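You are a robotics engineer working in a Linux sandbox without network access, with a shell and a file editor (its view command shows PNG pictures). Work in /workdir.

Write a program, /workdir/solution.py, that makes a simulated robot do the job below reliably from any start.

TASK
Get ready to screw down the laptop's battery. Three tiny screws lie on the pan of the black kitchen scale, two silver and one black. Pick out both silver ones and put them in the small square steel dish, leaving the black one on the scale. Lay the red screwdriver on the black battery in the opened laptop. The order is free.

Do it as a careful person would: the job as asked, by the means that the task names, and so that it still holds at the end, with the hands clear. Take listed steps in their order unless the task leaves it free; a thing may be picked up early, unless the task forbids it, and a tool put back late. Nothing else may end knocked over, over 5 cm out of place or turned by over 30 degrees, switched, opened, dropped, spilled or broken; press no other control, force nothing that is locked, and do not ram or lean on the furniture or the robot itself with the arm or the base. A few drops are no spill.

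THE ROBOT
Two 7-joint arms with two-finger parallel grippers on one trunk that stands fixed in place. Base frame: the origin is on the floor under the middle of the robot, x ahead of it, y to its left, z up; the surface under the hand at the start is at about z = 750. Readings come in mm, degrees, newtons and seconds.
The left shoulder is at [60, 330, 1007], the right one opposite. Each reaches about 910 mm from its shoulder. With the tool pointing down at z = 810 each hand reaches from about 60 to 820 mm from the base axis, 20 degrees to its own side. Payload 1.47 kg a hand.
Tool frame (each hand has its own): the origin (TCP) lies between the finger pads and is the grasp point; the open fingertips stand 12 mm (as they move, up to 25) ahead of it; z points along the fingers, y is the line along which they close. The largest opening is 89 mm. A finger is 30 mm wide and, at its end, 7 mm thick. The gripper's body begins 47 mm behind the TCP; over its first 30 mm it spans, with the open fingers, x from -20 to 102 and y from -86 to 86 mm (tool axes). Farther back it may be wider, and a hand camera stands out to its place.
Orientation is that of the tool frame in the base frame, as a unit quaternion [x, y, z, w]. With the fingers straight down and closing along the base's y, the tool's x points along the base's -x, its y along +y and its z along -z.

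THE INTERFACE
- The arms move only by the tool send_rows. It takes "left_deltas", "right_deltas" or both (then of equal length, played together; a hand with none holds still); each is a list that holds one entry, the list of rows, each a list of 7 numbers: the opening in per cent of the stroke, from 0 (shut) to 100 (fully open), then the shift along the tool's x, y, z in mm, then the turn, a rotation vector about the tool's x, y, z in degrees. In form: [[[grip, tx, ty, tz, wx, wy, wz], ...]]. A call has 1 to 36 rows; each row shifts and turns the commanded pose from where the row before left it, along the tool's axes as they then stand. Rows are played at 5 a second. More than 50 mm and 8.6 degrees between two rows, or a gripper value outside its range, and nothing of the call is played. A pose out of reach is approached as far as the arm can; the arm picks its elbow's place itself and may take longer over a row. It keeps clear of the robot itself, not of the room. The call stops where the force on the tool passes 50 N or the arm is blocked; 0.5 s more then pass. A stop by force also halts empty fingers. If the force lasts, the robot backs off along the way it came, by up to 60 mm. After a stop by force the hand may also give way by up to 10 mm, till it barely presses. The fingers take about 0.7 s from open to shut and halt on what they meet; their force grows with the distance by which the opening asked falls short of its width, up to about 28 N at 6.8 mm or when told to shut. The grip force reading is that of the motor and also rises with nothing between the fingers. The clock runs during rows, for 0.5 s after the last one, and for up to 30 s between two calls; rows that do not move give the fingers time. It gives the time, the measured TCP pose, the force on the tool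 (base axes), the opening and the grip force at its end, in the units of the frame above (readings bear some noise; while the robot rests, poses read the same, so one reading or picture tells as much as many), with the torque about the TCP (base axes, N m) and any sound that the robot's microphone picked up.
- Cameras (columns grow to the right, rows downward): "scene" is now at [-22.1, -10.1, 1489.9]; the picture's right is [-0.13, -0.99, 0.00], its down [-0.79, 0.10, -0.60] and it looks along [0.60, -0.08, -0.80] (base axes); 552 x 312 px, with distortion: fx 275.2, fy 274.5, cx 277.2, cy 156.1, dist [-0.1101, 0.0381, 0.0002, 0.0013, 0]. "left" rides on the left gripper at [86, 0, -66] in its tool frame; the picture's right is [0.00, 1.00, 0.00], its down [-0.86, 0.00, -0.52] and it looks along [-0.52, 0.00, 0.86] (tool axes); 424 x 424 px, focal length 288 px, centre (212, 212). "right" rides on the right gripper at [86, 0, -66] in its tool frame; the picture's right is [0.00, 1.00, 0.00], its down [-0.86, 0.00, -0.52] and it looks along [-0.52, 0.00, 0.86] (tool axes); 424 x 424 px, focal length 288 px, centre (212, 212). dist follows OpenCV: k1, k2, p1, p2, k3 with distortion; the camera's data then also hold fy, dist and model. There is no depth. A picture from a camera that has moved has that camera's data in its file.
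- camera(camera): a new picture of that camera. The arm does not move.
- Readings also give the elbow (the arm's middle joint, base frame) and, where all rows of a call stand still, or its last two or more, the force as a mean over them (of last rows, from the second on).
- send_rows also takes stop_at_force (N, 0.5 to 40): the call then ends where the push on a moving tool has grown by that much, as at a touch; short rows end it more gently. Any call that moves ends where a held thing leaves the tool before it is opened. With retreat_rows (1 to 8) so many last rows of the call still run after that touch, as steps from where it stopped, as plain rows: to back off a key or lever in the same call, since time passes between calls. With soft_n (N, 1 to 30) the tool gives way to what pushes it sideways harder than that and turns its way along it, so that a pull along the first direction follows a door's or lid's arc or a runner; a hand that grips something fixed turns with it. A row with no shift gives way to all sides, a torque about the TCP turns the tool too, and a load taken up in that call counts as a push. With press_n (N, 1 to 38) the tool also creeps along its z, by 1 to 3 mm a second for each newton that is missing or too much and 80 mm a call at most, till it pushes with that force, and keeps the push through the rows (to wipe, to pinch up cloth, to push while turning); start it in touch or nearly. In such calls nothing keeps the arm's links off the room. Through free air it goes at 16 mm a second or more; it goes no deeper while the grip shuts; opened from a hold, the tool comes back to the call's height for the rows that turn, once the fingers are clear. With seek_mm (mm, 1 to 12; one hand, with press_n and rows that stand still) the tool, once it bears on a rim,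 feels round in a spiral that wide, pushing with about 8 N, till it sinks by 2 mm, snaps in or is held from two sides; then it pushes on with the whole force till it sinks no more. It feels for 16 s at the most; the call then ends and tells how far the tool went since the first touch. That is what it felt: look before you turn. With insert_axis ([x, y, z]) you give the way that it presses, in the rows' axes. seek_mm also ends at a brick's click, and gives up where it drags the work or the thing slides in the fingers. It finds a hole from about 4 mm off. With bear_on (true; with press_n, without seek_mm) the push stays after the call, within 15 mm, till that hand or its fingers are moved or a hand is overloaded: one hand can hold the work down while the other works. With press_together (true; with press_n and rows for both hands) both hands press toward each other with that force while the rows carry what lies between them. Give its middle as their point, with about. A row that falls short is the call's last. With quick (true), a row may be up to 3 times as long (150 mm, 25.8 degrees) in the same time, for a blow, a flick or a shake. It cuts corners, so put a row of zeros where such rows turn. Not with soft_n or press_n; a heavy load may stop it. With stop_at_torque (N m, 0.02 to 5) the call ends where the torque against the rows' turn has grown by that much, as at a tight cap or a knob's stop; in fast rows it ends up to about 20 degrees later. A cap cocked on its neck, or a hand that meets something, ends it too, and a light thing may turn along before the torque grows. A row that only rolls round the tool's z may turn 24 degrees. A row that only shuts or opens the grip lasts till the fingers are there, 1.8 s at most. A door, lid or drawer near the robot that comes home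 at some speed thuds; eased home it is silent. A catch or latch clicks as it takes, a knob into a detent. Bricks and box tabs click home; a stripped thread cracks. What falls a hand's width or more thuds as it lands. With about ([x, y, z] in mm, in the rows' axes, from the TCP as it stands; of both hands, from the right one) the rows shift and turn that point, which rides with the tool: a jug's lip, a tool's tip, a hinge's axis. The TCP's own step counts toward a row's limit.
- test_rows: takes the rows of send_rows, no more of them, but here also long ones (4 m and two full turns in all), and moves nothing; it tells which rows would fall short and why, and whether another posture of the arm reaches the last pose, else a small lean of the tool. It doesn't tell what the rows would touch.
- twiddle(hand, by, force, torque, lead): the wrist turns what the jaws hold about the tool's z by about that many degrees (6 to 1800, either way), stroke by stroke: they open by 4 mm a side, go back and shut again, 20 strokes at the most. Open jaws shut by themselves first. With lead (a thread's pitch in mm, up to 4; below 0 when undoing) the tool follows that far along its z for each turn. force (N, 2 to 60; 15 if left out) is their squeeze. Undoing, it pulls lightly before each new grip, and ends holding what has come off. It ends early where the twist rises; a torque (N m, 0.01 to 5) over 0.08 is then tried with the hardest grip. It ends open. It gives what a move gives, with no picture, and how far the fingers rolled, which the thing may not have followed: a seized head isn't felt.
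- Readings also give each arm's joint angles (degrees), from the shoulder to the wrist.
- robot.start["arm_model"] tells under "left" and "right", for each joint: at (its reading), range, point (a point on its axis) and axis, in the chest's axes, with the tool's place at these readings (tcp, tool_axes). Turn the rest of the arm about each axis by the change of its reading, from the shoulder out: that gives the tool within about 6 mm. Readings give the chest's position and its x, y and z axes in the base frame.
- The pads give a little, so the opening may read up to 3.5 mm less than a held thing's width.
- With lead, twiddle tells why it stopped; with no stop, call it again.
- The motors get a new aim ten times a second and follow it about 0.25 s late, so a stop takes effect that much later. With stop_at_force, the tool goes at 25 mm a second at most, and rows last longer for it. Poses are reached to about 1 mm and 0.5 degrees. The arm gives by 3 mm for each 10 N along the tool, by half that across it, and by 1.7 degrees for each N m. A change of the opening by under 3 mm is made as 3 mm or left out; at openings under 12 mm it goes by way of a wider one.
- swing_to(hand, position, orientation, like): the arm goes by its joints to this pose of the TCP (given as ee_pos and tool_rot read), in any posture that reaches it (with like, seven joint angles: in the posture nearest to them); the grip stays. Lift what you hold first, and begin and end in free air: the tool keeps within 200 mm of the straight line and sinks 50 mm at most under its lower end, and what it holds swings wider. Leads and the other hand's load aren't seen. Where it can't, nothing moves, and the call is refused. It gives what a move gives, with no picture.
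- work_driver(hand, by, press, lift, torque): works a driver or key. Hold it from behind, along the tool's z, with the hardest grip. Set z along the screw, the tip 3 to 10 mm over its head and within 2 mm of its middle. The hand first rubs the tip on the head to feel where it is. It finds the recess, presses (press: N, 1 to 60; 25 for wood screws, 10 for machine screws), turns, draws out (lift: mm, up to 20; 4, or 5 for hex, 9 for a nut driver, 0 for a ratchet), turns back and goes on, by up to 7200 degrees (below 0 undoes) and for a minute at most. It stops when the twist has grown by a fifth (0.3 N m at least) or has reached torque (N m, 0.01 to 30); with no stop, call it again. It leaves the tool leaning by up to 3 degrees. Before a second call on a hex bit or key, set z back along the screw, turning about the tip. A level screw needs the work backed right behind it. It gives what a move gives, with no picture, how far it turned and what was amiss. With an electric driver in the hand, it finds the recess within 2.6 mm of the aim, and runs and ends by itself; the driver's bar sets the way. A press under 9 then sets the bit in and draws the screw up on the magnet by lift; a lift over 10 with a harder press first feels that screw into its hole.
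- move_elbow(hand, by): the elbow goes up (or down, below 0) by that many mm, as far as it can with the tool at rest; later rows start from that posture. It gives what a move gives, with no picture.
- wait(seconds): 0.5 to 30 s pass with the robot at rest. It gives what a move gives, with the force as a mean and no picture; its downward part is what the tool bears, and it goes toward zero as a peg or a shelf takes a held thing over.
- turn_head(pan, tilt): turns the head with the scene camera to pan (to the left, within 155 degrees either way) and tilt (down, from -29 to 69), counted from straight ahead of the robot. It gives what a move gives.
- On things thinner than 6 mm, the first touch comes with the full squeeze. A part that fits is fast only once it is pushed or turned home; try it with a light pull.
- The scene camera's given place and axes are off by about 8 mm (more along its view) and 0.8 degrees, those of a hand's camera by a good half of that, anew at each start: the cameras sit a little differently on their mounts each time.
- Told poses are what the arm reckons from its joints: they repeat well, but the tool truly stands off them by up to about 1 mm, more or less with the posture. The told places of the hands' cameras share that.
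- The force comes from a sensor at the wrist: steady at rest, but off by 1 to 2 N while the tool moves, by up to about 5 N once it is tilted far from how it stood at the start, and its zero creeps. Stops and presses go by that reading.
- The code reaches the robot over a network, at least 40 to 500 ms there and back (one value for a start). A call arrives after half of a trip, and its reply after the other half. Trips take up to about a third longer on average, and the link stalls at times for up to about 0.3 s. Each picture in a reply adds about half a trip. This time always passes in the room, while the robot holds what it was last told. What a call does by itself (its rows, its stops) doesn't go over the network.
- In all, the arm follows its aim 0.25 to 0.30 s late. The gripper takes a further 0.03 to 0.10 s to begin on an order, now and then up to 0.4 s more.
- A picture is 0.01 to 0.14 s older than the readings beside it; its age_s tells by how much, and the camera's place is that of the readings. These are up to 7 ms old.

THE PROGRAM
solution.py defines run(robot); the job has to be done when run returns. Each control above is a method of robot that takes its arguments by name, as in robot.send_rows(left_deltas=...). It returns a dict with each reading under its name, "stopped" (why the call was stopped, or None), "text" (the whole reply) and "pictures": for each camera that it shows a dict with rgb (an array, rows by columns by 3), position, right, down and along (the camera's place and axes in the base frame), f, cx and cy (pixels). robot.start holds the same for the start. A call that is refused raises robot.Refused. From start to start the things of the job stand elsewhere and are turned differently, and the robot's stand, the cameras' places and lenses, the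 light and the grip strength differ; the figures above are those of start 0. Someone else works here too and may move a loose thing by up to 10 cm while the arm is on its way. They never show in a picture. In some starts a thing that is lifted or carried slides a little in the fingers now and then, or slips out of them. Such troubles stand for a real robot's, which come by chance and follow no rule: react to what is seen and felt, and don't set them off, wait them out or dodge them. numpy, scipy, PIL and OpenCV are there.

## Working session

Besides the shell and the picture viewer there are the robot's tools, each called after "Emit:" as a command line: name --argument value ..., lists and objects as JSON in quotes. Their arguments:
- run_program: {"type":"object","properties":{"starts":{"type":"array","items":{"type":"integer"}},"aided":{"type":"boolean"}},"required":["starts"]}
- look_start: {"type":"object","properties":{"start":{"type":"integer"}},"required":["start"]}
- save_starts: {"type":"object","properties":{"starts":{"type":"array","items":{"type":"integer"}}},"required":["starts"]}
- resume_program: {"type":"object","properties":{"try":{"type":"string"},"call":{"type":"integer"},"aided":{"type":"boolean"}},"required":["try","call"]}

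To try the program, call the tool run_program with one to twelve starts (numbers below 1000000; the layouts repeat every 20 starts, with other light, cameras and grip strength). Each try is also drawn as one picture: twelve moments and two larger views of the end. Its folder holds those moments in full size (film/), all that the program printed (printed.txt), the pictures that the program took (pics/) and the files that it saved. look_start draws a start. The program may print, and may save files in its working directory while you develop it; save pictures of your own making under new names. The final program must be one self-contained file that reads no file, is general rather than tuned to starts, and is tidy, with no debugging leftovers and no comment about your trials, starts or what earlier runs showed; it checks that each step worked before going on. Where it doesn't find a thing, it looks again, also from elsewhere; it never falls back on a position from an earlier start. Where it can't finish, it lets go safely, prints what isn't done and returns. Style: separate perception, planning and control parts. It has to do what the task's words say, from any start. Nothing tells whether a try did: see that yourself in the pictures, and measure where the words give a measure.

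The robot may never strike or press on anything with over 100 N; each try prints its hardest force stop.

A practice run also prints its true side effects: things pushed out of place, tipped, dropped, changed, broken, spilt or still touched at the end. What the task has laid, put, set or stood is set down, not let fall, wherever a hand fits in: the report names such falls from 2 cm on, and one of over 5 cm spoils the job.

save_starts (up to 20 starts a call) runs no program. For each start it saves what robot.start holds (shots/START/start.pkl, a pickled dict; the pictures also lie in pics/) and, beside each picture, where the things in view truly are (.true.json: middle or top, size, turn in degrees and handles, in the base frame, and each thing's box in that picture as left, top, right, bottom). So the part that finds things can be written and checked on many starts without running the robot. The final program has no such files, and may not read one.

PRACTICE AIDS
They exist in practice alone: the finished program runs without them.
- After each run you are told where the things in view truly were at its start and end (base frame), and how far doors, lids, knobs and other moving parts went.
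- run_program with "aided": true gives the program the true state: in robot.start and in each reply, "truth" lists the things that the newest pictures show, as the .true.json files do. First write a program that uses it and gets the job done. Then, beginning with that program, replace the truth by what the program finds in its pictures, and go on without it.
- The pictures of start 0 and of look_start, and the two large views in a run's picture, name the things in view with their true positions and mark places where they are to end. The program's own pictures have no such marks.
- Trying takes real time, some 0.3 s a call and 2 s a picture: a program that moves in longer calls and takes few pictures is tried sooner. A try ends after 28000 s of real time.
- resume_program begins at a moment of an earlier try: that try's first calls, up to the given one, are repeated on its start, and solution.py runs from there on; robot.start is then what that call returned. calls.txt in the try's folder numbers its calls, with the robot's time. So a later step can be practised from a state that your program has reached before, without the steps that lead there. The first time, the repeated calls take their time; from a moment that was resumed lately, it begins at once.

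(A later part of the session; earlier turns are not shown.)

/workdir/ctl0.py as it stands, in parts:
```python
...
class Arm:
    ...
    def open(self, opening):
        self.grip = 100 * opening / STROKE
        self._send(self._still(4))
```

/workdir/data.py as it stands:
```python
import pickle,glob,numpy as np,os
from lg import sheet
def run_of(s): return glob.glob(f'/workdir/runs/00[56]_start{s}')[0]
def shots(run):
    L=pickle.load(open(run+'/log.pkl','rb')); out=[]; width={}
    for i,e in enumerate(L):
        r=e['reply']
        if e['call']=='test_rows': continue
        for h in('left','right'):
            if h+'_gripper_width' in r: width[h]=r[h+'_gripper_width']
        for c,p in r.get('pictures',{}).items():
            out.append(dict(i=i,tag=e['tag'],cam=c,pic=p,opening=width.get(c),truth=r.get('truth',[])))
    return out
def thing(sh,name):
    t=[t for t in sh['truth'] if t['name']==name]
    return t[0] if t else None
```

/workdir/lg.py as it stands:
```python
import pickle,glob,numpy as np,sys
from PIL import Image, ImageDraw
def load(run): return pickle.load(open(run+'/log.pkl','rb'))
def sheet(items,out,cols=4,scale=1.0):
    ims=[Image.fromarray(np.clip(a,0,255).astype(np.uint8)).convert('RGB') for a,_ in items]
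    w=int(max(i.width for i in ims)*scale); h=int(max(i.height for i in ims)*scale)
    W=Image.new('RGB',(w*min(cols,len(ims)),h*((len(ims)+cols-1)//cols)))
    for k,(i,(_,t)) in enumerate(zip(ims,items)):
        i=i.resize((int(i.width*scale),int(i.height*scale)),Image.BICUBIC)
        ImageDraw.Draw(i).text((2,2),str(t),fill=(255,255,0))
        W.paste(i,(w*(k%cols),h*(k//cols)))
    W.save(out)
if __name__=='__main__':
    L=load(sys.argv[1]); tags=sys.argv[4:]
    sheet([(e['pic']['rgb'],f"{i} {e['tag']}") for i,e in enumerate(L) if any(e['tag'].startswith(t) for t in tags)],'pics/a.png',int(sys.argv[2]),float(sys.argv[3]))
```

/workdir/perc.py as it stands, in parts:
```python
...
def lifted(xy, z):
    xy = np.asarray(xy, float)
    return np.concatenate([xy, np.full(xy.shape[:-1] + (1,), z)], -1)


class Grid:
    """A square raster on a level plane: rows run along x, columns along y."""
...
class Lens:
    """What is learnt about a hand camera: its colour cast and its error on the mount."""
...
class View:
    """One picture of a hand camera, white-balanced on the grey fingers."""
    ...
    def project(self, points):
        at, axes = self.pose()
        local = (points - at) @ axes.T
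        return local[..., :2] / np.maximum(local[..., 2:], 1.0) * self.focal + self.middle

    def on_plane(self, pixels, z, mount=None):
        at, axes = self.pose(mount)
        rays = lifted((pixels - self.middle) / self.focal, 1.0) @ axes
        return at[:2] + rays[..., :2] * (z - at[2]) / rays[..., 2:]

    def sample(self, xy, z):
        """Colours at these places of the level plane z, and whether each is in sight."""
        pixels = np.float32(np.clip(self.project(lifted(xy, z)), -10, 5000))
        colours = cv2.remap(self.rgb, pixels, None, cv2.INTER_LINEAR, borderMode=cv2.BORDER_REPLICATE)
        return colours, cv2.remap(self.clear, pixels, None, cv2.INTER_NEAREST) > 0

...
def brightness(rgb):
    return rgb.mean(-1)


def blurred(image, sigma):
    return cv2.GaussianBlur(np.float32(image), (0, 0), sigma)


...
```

```bash
cd /workdir; cat >> data.py <<'E'
from perc import Lens,View
_L=pickle.load(open('/workdir/lenses.pkl','rb'))
def lens_of(s,cam):
    l=Lens(); l.gains,l.mount=_L[s,cam]; return l
def views(s,cam,tags,S=None):
    S=S or shots(run_of(s)); l=lens_of(s,cam); out=[]
    for sh in S:
        if sh['cam']==cam and sh['tag'] in tags:
            v=View(sh['pic'],sh['opening'],l); v.sh=sh; out.append(v)
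    return out
def true_screws(V):
    out=[]
    for v in V:
        for t in v.sh['truth']:
            if 'screw' in t['name'] and 'driver' not in t['name'] and 'dish' not in t['name'] and t['centre'][2]>768.5 and all(np.linalg.norm(np.array(t['centre'])-c)>2 for _,c in out):
                out.append((t['name'],np.array(t['centre'])))
    return out
E
cat > t_ring.py <<'E'
import sys
from data import *
from perc import *
items=[]
for s in map(int,sys.argv[1:]):
    V=views(s,'right',['ring']); sc=thing(V[0].sh,'kitchen scale')['centre']; print(s,true_screws(V))
    g=Grid(sc,120,0.7); A=[]
    for v in V:
        c,ok=v.sample(g.xy,773); c[~ok]=(0,0,80); items.append((c*1.3,s)); A.append(np.where(ok[...,None],c,np.nan))
    m=np.nan_to_num(np.nanmin(A,0))*1.6
    for n,c in true_screws(V):
        p=(c[:2]-g.xy[0,0])/g.step; cv2.circle(m,(int(round(p[1])),int(round(p[0]))),9,(0,255,0) if n=='battery screw' else (255,0,0),1)
    items.append((m,'min'))
sheet(items,'pics/a.png',5,1.0)
E
python t_ring.py 0 3 11 17 2>/dev/null
```

```text
0 [('battery screw', array([516., -78., 771.])), ('battery screw', array([475., -83., 771.])), ('odd black screw', array([408., -50., 771.])), ('screw box lid', array([665., 445., 855.]))]
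3 [('battery screw', array([522.,  -4., 771.])), ('battery screw', array([503., 102., 771.])), ('odd black screw', array([408.,  50., 771.])), ('screw box lid', array([665., 545., 855.]))]
11 [('battery screw', array([563.,  38., 771.])), ('battery screw', array([495., -16., 771.])), ('odd black screw', array([458.,  50., 771.]))]
17 [('battery screw', array([517.,  81., 771.])), ('battery screw', array([459.,  35., 771.])), ('odd black screw', array([458.,   0., 771.])), ('screw box lid', array([715., 495., 855.]))]
```

View /workdir/pics/a.png

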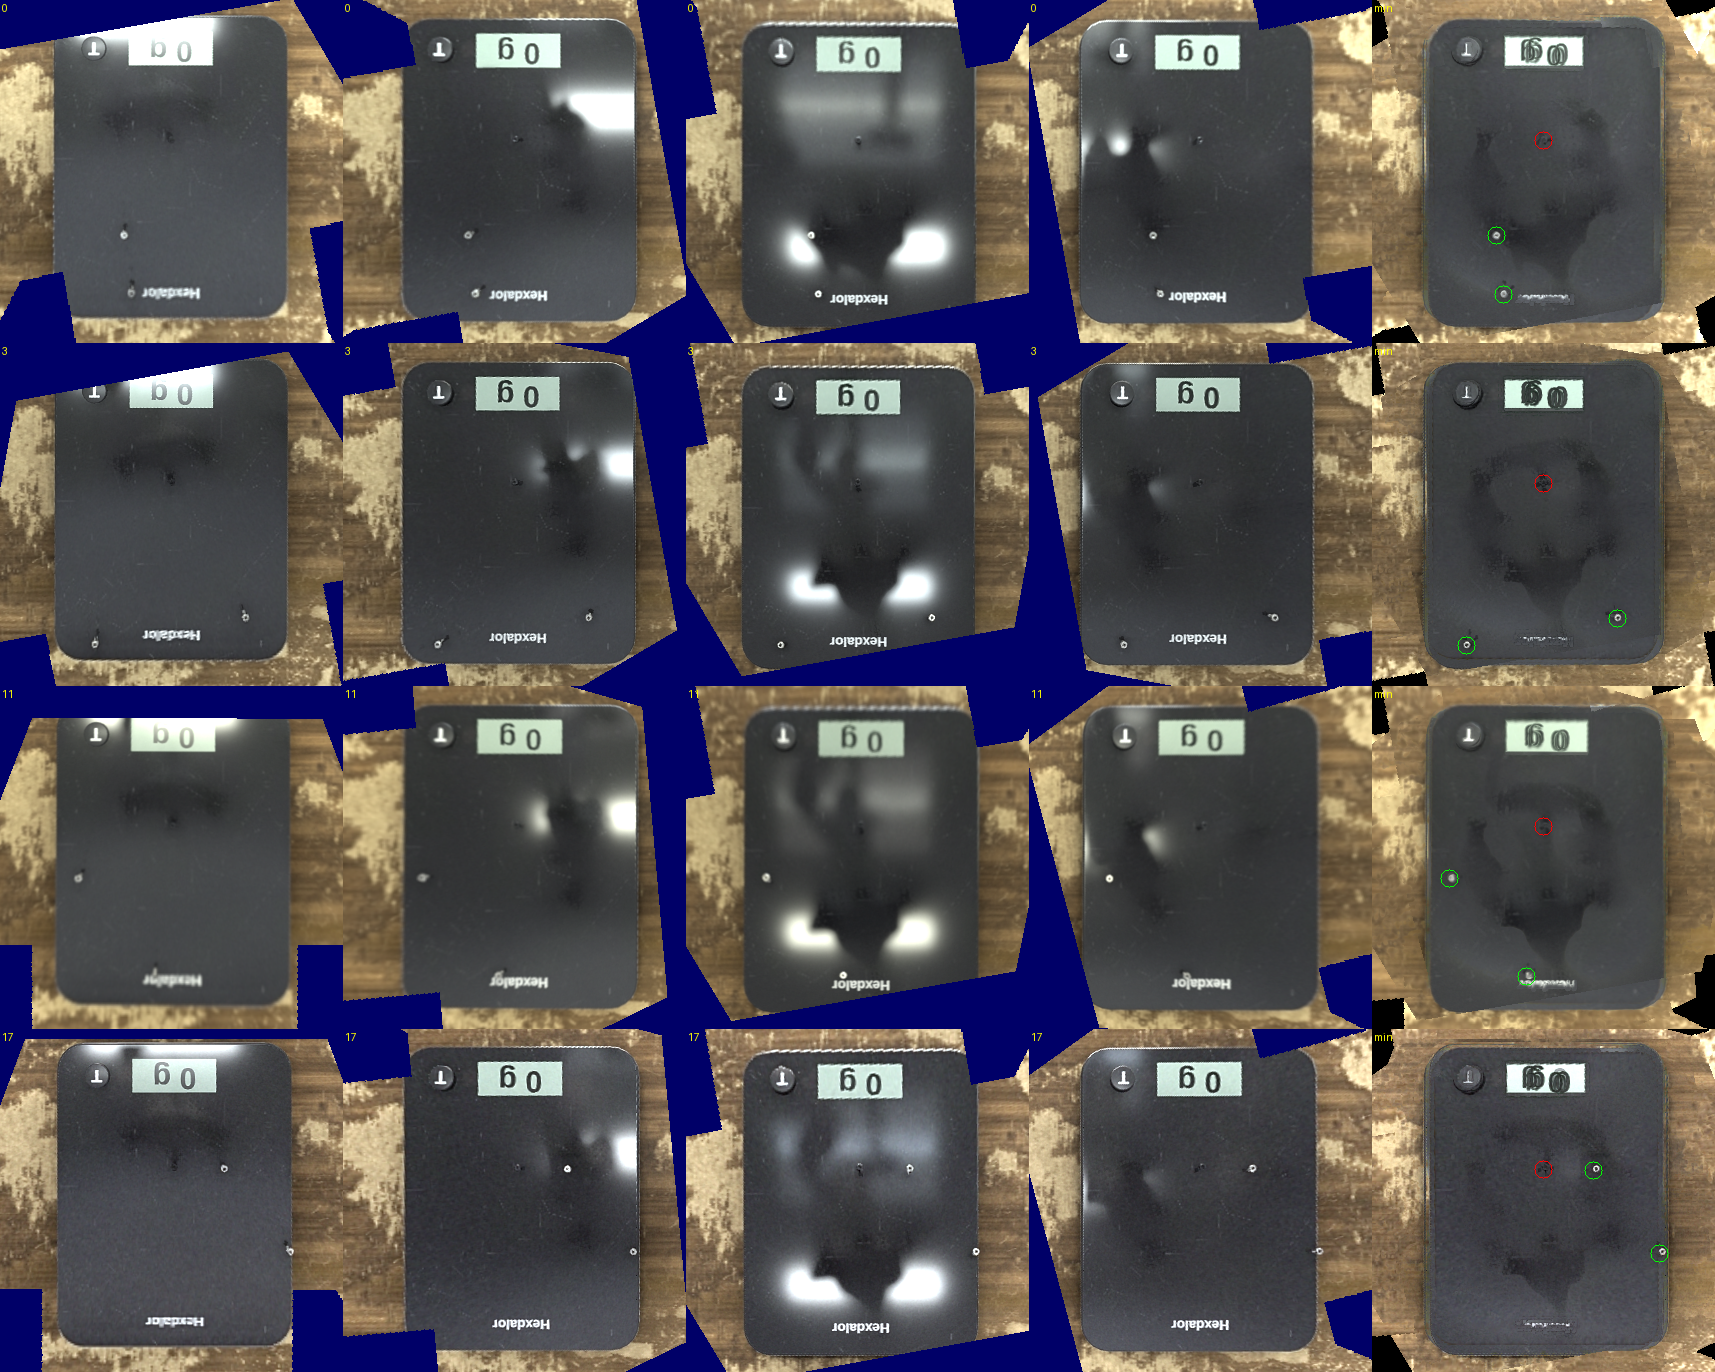

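```bash
cd /workdir; cat > perc2.py <<'E'
from perc import *
PAN_Z=768.; SCREW_HEIGHT=5.
def disc(radius):
    size = 2 * int(round(radius)) + 1
    return cv2.getStructuringElement(cv2.MORPH_ELLIPSE, (size, size))

def specks(view, grid, z):
    """Contrast of whatever is small and bright in this view, drawn on the plane z; NaN out of sight."""
    rgb, seen = view.sample(grid.xy, z)
    light = blurred(np.log(brightness(rgb) + 10), 0.4 / grid.step)
    return np.where(seen, cv2.morphologyEx(light, cv2.MORPH_TOPHAT, disc(4 / grid.step)), np.nan)

def ranked(stack, share):
    """Per cell, the value that this share of the views that see the cell stay under."""
    count = np.isfinite(stack).sum(0)
    rank = np.floor(share * np.maximum(count - 1, 0) + 0.5).astype(int)
    return np.nan_to_num(np.take_along_axis(np.sort(stack, 0), rank[None], 0)[0]), count

def head_scores(views, grid, floor):
    top = floor + SCREW_HEIGHT
    flat, _ = ranked(np.array([specks(v, grid, floor) for v in views]), 0.0)
    flat = np.float32(cv2.dilate(flat, disc(0.6 / grid.step)))
    kernel = np.float32(disc(2.4 / grid.step)); kernel /= kernel.sum()
    raw, raised = [], []
    for view in views:
        behind = view.on_plane(view.project(lifted(grid.xy, top)), floor)
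        cells = np.float32((behind - grid.xy[0, 0]) / grid.step)
        printed = cv2.remap(flat, cells[..., 1], cells[..., 0], cv2.INTER_LINEAR)
        shine = specks(view, grid, top)
        seen = ndimage.minimum_filter(np.isfinite(shine), len(kernel))
        for out, im in ((raw, shine), (raised, np.maximum(shine - printed, 0))):
            out.append(np.where(seen, cv2.filter2D(np.float32(np.nan_to_num(im)), -1, kernel), np.nan))
    return np.array(raw), np.array(raised)
E
cat > t_scr.py <<'E'
import sys
from data import *
from perc2 import *
np.set_printoptions(precision=2,suppress=True,linewidth=200)
for s in range(20):
    V=views(s,'right',['ring']); sc=np.array(thing(V[0].sh,'kitchen scale')['centre'])
    T=[t for t in true_screws(V) if 'lid' not in t[0]]
    g=Grid(sc,115,0.5); raw,rai=head_scores(V,g,768)
    S,n=ranked(rai,0.3); R,_=ranked(raw,0.3)
    ins=(np.abs(g.xy-sc[:2])<[109,84]).all(-1)&(n>=2); S=S*ins
    out=[]
    for k in range(5):
        r,c=np.unravel_index(S.argmax(),S.shape); p=g.xy[r,c]
        d=[np.linalg.norm(p-t[1][:2]) for t in T]; j=np.argmin(d)
        out.append(f"{'SB'[T[j][0]!='battery screw']}{d[j]:.1f} {S[r,c]:.2f}/{R[r,c]:.2f}" if d[j]<4 else f"x({p[0]-sc[0]:.0f},{p[1]-sc[1]:.0f}) {S[r,c]:.2f}/{R[r,c]:.2f}")
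        S[np.linalg.norm(g.xy-p,axis=-1)<7]=0
    b=[t for t in T if 'black' in t[0]][0][1]; m=np.linalg.norm(g.xy-b[:2],axis=-1)<2
    print(s,' | '.join(out),'| blk',np.array([np.nanmax(x[m]) for x in raw]))
E
python t_scr.py 2>/dev/null
```

```text
0 S0.0 0.69/0.71 | S0.7 0.59/0.73 | x(-93,-8) 0.52/0.52 | x(-82,-54) 0.41/0.65 | x(-84,-8) 0.36/0.53 | blk [0.04 0.18 0.07 0.21]
1 S1.1 0.65/0.68 | x(-92,-7) 0.60/0.61 | S1.1 0.60/0.63 | x(-81,-54) 0.46/0.66 | x(-83,-8) 0.45/0.55 | blk [0.06 0.08 0.06 0.08]
2 x(-94,-8) 0.67/0.68 | S0.7 0.64/0.81 | S1.8 0.51/0.64 | x(-74,-9) 0.39/0.67 | x(-84,-8) 0.35/0.52 | blk [0.09 0.13 0.12 0.14]
3 S1.0 0.67/0.72 | x(-87,-54) 0.55/0.61 | x(-93,-6) 0.55/0.56 | S1.0 0.54/0.65 | x(-74,-8) 0.50/0.92 | blk [0.08 0.14 0.09 0.1 ]
4 S1.1 0.68/0.71 | S0.7 0.60/0.68 | x(-93,-8) 0.54/0.58 | x(-87,-55) 0.43/0.52 | x(-84,-8) 0.38/0.55 | blk [0.04 0.09 0.11 0.1 ]
5 S1.5 0.67/0.75 | x(-91,-9) 0.47/0.50 | x(-86,-54) 0.43/0.55 | x(-80,10) 0.39/0.58 | x(-82,-9) 0.37/0.52 | blk [0.07 0.1  0.15 0.16]
6 S0.7 0.84/0.91 | S0.7 0.56/0.67 | x(-92,-8) 0.54/0.56 | x(-87,-56) 0.41/0.47 | x(-84,-10) 0.40/0.50 | blk [0.06 0.08 0.11 0.14]
7 S0.7 0.65/0.70 | S0.7 0.62/0.70 | x(-93,-9) 0.59/0.61 | x(-82,-54) 0.43/0.65 | x(-84,-9) 0.34/0.50 | blk [0.06 0.17 0.1  0.15]
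8 S1.0 0.77/0.90 | S1.0 0.74/0.79 | x(-94,-8) 0.71/0.72 | x(-84,-9) 0.56/0.70 | x(-82,10) 0.49/0.65 | blk [0.03 0.14 0.11 0.06]
9 S0.5 0.71/0.81 | x(-94,-7) 0.69/0.71 | S0.7 0.61/0.70 | x(-84,-8) 0.48/0.62 | x(-86,-54) 0.44/0.51 | blk [0.03 0.1  0.17 0.14]
10 S0.5 0.77/0.84 | S1.1 0.65/0.73 | x(-94,-9) 0.54/0.66 | x(-84,-8) 0.47/0.68 | x(-83,-55) 0.47/0.62 | blk [0.07 0.11 0.08 0.17]
11 S1.6 0.78/0.82 | x(-82,-52) 0.53/0.66 | x(-84,-6) 0.49/0.55 | x(-82,12) 0.40/0.49 | x(-89,-52) 0.40/0.44 | blk [0.02 0.05 0.05 0.07]
12 S0.5 0.80/0.90 | S0.5 0.70/0.76 | x(-93,-10) 0.50/0.50 | x(-87,-55) 0.46/0.59 | x(-84,9) 0.40/0.53 | blk [0.05 0.08 0.15 0.11]
13 S1.5 0.69/0.73 | x(-92,-8) 0.60/0.67 | S0.5 0.60/0.64 | x(-81,-55) 0.50/0.69 | x(-83,-9) 0.45/0.59 | blk [0.09 0.13 0.09 0.13]
14 x(-94,-8) 0.72/0.73 | S0.0 0.66/0.71 | x(-84,-9) 0.55/0.69 | S0.5 0.54/0.75 | x(-74,-10) 0.51/0.89 | blk [0.1  0.13 0.18 0.11]
15 S0.5 0.75/0.93 | S0.5 0.57/0.67 | x(-83,-8) 0.47/0.61 | x(-82,-54) 0.40/0.71 | x(-82,10) 0.36/0.50 | blk [0.12 0.23 0.12 0.14]
16 x(-93,-8) 0.69/0.70 | S1.0 0.63/0.77 | S0.7 0.59/0.72 | x(-84,-10) 0.54/0.67 | x(-82,9) 0.47/0.66 | blk [0.09 0.1  0.2  0.14]
17 S2.5 0.67/0.73 | S2.2 0.61/0.67 | x(-95,-6) 0.58/0.78 | x(-84,-53) 0.49/0.68 | x(-85,-7) 0.35/0.65 | blk [0.05 0.21 0.13 0.12]
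18 S1.1 0.76/0.86 | S0.7 0.58/0.68 | x(-92,-8) 0.55/0.57 | x(-82,-54) 0.51/0.70 | x(-82,-8) 0.48/0.60 | blk [0.05 0.16 0.06 0.15]
19 S1.1 0.66/0.79 | S0.5 0.63/0.70 | x(-82,-53) 0.53/0.71 | x(-84,-8) 0.45/0.55 | x(-94,-10) 0.44/0.44 | blk [0.04 0.08 0.1  0.15]
```

```bash
cd /workdir; sed -i 's/; S=S\*ins/; S=S*ins*(g.xy[...,0]-sc[0]>-70)/' t_scr.py; python t_scr.py 2>/dev/null; cat > t_close.py <<'E'
import sys
from data import *
from perc2 import *
items=[]
for s in map(int,sys.argv[1:]):
    S=shots(run_of(s))
    V=views(s,'right',['ring'],S); sc=np.array(thing(V[0].sh,'kitchen scale')['centre'])
    T=[t for t in true_screws(V) if t[0]=='battery screw']
    q=min(T,key=lambda t:np.linalg.norm(t[1][:2]-sc[:2]-(88,0)))[1]
    g=Grid(q,20,0.2)
    W=V+[v for v in views(s,'right',['close0','close1','hover0','hover1'],S) if np.linalg.norm(v.told_at[:2]-q[:2])<90 and abs(np.linalg.norm(v.told_at[:2]-q[:2])-(72 if v.opening>80 else 86))<8][:4]
    for v in W:
        c,ok=v.sample(g.xy,773); c[~ok]=(0,0,80); items.append((c*1.3,f"{s} {v.sh['tag']}"))
    while len(items)%8: items.append((c*0,''))
sheet(items,'pics/a.png',8,1.0)
E
python t_close.py 5 11 2 14 19
```

```text
0 S0.0 0.69/0.71 | S0.7 0.59/0.73 | x(86,-0) 0.19/0.56 | x(108,59) 0.15/0.19 | x(108,46) 0.15/0.23 | blk [0.04 0.18 0.07 0.21]
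1 S1.1 0.65/0.68 | S1.1 0.60/0.63 | x(108,48) 0.18/0.25 | x(108,58) 0.17/0.22 | x(98,80) 0.13/0.18 | blk [0.06 0.08 0.06 0.08]
2 S0.7 0.64/0.81 | S1.8 0.51/0.64 | x(106,-22) 0.20/0.26 | x(108,22) 0.17/0.20 | x(107,59) 0.16/0.25 | blk [0.09 0.13 0.12 0.14]
3 S1.0 0.67/0.72 | S1.0 0.54/0.65 | x(108,21) 0.18/0.22 | x(105,-24) 0.17/0.20 | x(108,-42) 0.17/0.19 | blk [0.08 0.14 0.09 0.1 ]
4 S1.1 0.68/0.71 | S0.7 0.60/0.68 | x(108,20) 0.18/0.22 | x(107,60) 0.18/0.24 | x(108,52) 0.17/0.25 | blk [0.04 0.09 0.11 0.1 ]
5 S1.5 0.67/0.75 | x(90,20) 0.19/0.41 | x(88,6) 0.19/0.67 | x(90,-18) 0.17/0.43 | x(108,50) 0.15/0.24 | blk [0.07 0.1  0.15 0.16]
6 S0.7 0.84/0.91 | S0.7 0.56/0.67 | x(86,-0) 0.20/0.59 | x(108,60) 0.17/0.20 | x(108,20) 0.16/0.19 | blk [0.06 0.08 0.11 0.14]
7 S0.7 0.65/0.70 | S0.7 0.62/0.70 | x(88,-6) 0.18/0.81 | x(108,60) 0.17/0.24 | x(108,20) 0.16/0.22 | blk [0.06 0.17 0.1  0.15]
8 S1.0 0.77/0.90 | S1.0 0.74/0.79 | x(106,50) 0.22/0.26 | x(106,58) 0.19/0.21 | x(108,20) 0.16/0.20 | blk [0.03 0.14 0.11 0.06]
9 S0.5 0.71/0.81 | S0.7 0.61/0.70 | x(108,21) 0.18/0.21 | x(106,-25) 0.17/0.22 | x(108,47) 0.16/0.26 | blk [0.03 0.1  0.17 0.14]
10 S0.5 0.77/0.84 | S1.1 0.65/0.73 | x(108,56) 0.19/0.24 | x(106,68) 0.16/0.17 | x(108,46) 0.16/0.25 | blk [0.07 0.11 0.08 0.17]
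11 S1.6 0.78/0.82 | S2.1 0.35/0.37 | x(86,-1) 0.32/0.64 | x(88,-16) 0.30/0.45 | x(86,14) 0.28/0.59 | blk [0.02 0.05 0.05 0.07]
12 S0.5 0.80/0.90 | S0.5 0.70/0.76 | x(87,-6) 0.23/0.76 | x(87,2) 0.21/0.70 | x(108,46) 0.17/0.23 | blk [0.05 0.08 0.15 0.11]
13 S1.5 0.69/0.73 | S0.5 0.60/0.64 | x(108,50) 0.20/0.26 | x(108,44) 0.16/0.20 | x(20,-82) 0.14/0.16 | blk [0.09 0.13 0.09 0.13]
14 S0.0 0.66/0.71 | S0.5 0.54/0.75 | x(108,57) 0.20/0.26 | x(107,-27) 0.17/0.24 | x(108,20) 0.17/0.23 | blk [0.1  0.13 0.18 0.11]
15 S0.5 0.75/0.93 | S0.5 0.57/0.67 | x(108,22) 0.21/0.25 | x(108,60) 0.16/0.22 | x(106,-24) 0.14/0.18 | blk [0.12 0.23 0.12 0.14]
16 S1.0 0.63/0.77 | S0.7 0.59/0.72 | x(108,21) 0.20/0.27 | x(108,56) 0.19/0.23 | x(108,46) 0.19/0.27 | blk [0.09 0.1  0.2  0.14]
17 S2.5 0.67/0.73 | S2.2 0.61/0.67 | x(108,24) 0.23/0.28 | x(108,48) 0.19/0.27 | x(104,72) 0.18/0.19 | blk [0.05 0.21 0.13 0.12]
18 S1.1 0.76/0.86 | S0.7 0.58/0.68 | x(90,17) 0.26/0.65 | x(88,-2) 0.23/0.64 | x(89,10) 0.22/0.73 | blk [0.05 0.16 0.06 0.15]
19 S1.1 0.66/0.79 | S0.5 0.63/0.70 | x(86,-6) 0.23/0.76 | x(86,3) 0.17/0.60 | x(108,52) 0.17/0.21 | blk [0.04 0.08 0.1  0.15]
```

View /workdir/pics/a.png

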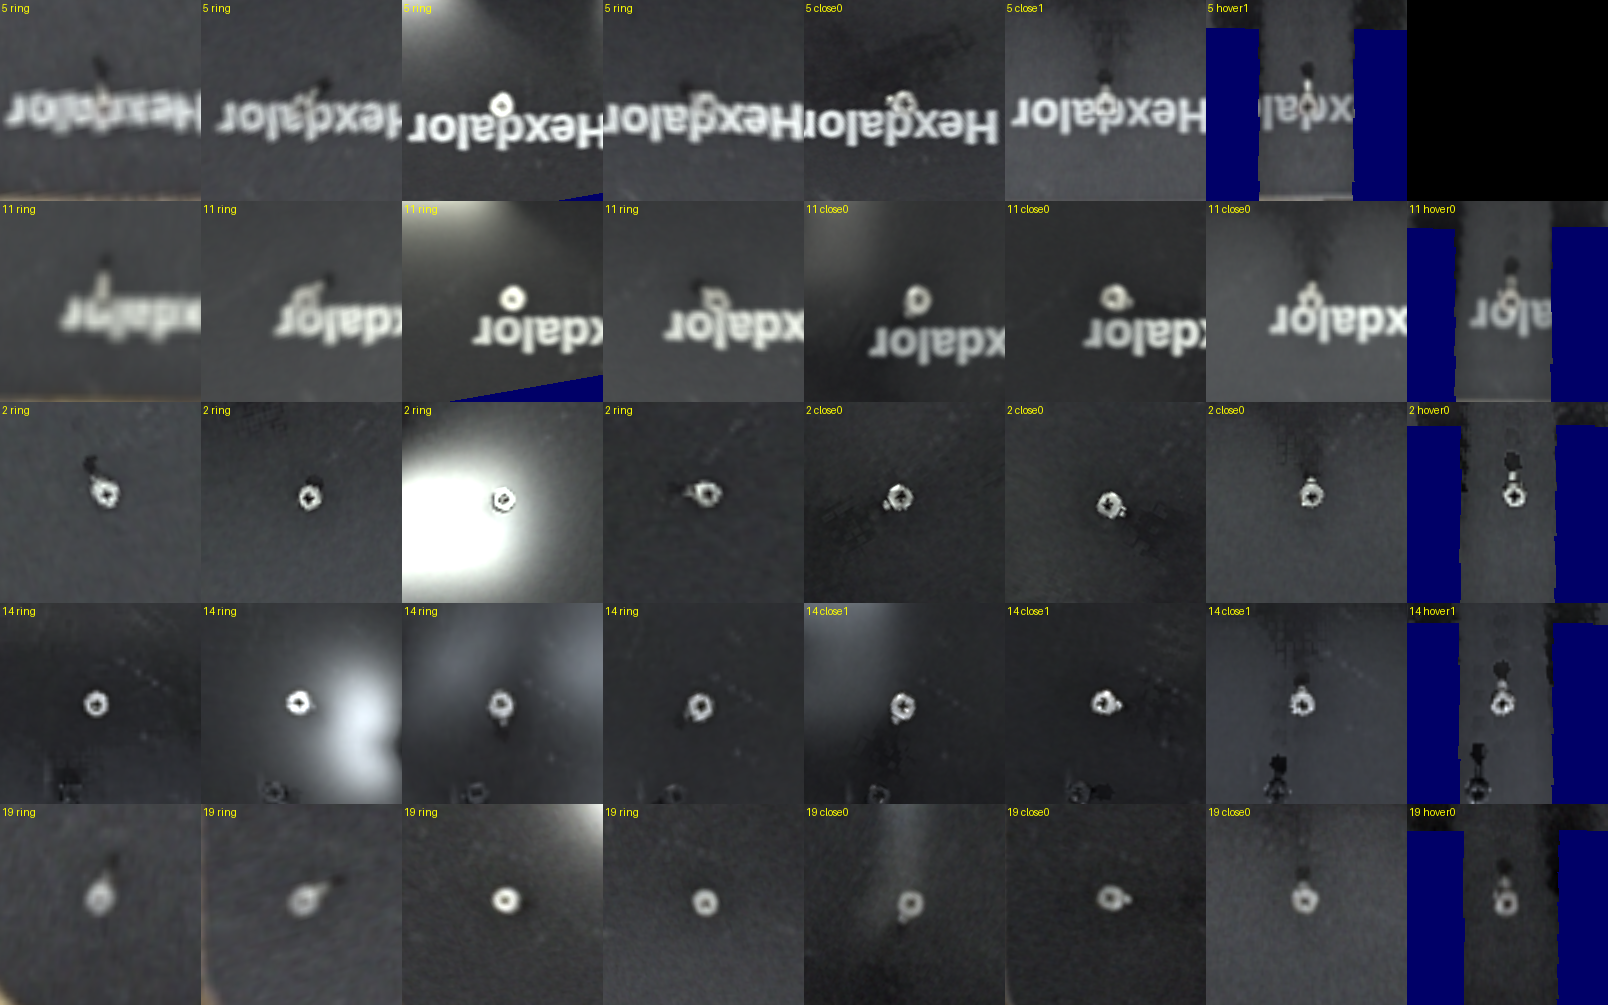

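```bash
cd /workdir; cat > t_scr2.py <<'E'
import sys
from data import *
from perc2 import *
np.set_printoptions(precision=2,suppress=True,linewidth=200)
items=[]
def top(S,g,T,sc,k=3):
    S=S.copy(); out=[]
    for k in range(k):
        r,c=np.unravel_index(S.argmax(),S.shape); p=g.xy[r,c]
        d=[np.linalg.norm(p-t[1][:2]) for t in T]; j=np.argmin(d)
        out.append(f"{'SB'[T[j][0]!='battery screw']}{d[j]:.1f} {S[r,c]:.2f}" if d[j]<4 else f"x({p[0]-sc[0]:.0f},{p[1]-sc[1]:.0f}) {S[r,c]:.2f}")
        S[np.linalg.norm(g.xy-p,axis=-1)<7]=0
    return ' | '.join(out)
for s in (5,11,18,12,19):
    SS=shots(run_of(s))
    V=views(s,'right',['ring'],SS); sc=np.array(thing(V[0].sh,'kitchen scale')['centre'])
    T=[t for t in true_screws(V) if 'lid' not in t[0]]
    q=sc[:2]+(88,0)
    C=[v for v in views(s,'right',['close0','close1'],SS) if np.linalg.norm(v.told_at[:2]-q)<95][-3:]
    g=Grid(q,32,0.4)
    for name,W in (('ring',V),('close',C),('both',V+C)):
        if len(W)<3: continue
        raw,rai=head_scores(W,g,768)
        m=(np.abs(g.xy-q)<[16,30]).all(-1)
        print(s,name,len(W),'mean',top(np.nan_to_num(np.nanmean(rai,0))*m,g,T,sc),'  ||med',top(ranked(rai,0.5)[0]*m,g,T,sc))
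E
python t_scr2.py 2>/dev/null
```

```text
5 ring 4 mean S0.6 0.36 | x(89,-8) 0.24 | x(90,18) 0.24   ||med S0.3 0.36 | x(88,-7) 0.35 | x(89,18) 0.31
5 close 3 mean S0.6 0.48 | x(90,16) 0.22 | x(90,6) 0.21   ||med S0.6 0.61 | x(90,5) 0.28 | x(90,12) 0.26
5 both 7 mean S0.6 0.49 | x(89,-8) 0.31 | x(90,18) 0.31   ||med S0.6 0.38 | x(89,18) 0.34 | x(88,-8) 0.34
11 ring 4 mean S2.2 0.47 | x(88,20) 0.33 | x(88,13) 0.33   ||med S2.5 0.49 | x(88,20) 0.47 | x(87,12) 0.34
11 close 3 mean S1.9 0.49 | x(88,11) 0.33 | x(88,4) 0.30   ||med x(88,14) 0.57 | x(88,-1) 0.53 | x(88,7) 0.52
11 both 7 mean S1.9 0.50 | x(88,14) 0.39 | x(88,-3) 0.36   ||med x(88,20) 0.49 | S1.9 0.47 | x(86,13) 0.35
18 ring 4 mean x(90,-2) 0.29 | x(90,17) 0.27 | x(90,-10) 0.25   ||med x(89,-2) 0.33 | x(88,11) 0.32 | x(91,18) 0.30
18 both 4 mean x(90,-2) 0.29 | x(90,17) 0.27 | x(90,-10) 0.25   ||med x(89,-2) 0.33 | x(88,11) 0.32 | x(91,18) 0.30
12 ring 4 mean x(88,0) 0.24 | x(88,-7) 0.23 | x(88,13) 0.19   ||med x(88,-2) 0.38 | x(88,-10) 0.33 | x(88,12) 0.31
12 both 5 mean x(88,0) 0.24 | x(88,-7) 0.23 | x(88,13) 0.19   ||med x(88,-2) 0.38 | x(88,-10) 0.33 | x(88,12) 0.31
19 ring 4 mean x(88,-7) 0.25 | x(88,2) 0.24 | x(88,15) 0.20   ||med x(88,-10) 0.39 | x(88,-2) 0.33 | x(88,6) 0.29
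19 close 3 mean x(86,-11) 0.30 | x(88,-18) 0.11 | x(84,-30) 0.04   ||med x(86,-11) 0.30 | x(88,-18) 0.11 | x(84,-30) 0.06
19 both 7 mean x(88,-7) 0.33 | x(88,2) 0.31 | x(88,15) 0.27   ||med x(88,-10) 0.40 | x(88,3) 0.35 | x(88,12) 0.28
```

```bash
cd /workdir; cat > t_top.py <<'E'
import sys
from data import *
from perc2 import *
items=[]
for s in map(int,sys.argv[1:]):
    SS=shots(run_of(s))
    V=views(s,'left',['survey','battery','drv_check'],SS); b=thing(V[1].sh,'fitted laptop battery')['centre']
    g=Grid((b[0]-20,b[1]),200,1.0)
    for v in V:
        c,ok=v.sample(g.xy,767); c[~ok]=(0,0,80); items.append((c*1.3,f"{s} {v.sh['tag']}"))
    v=views(s,'left',['drv_high'],SS)[0]; d=thing(v.sh,'red precision screwdriver')['centre']
    g=Grid(d,100,0.5); c,ok=v.sample(g.xy,762); c[~ok]=(0,0,80); c[200,:,1]=c[:,200,1]=255; items.append((c*1.3,f"{s} {v.sh['tag']}"))
sheet(items,'pics/a.png',4,1.0)
E
python t_top.py 1 11 16
```

```text
(no output)
```

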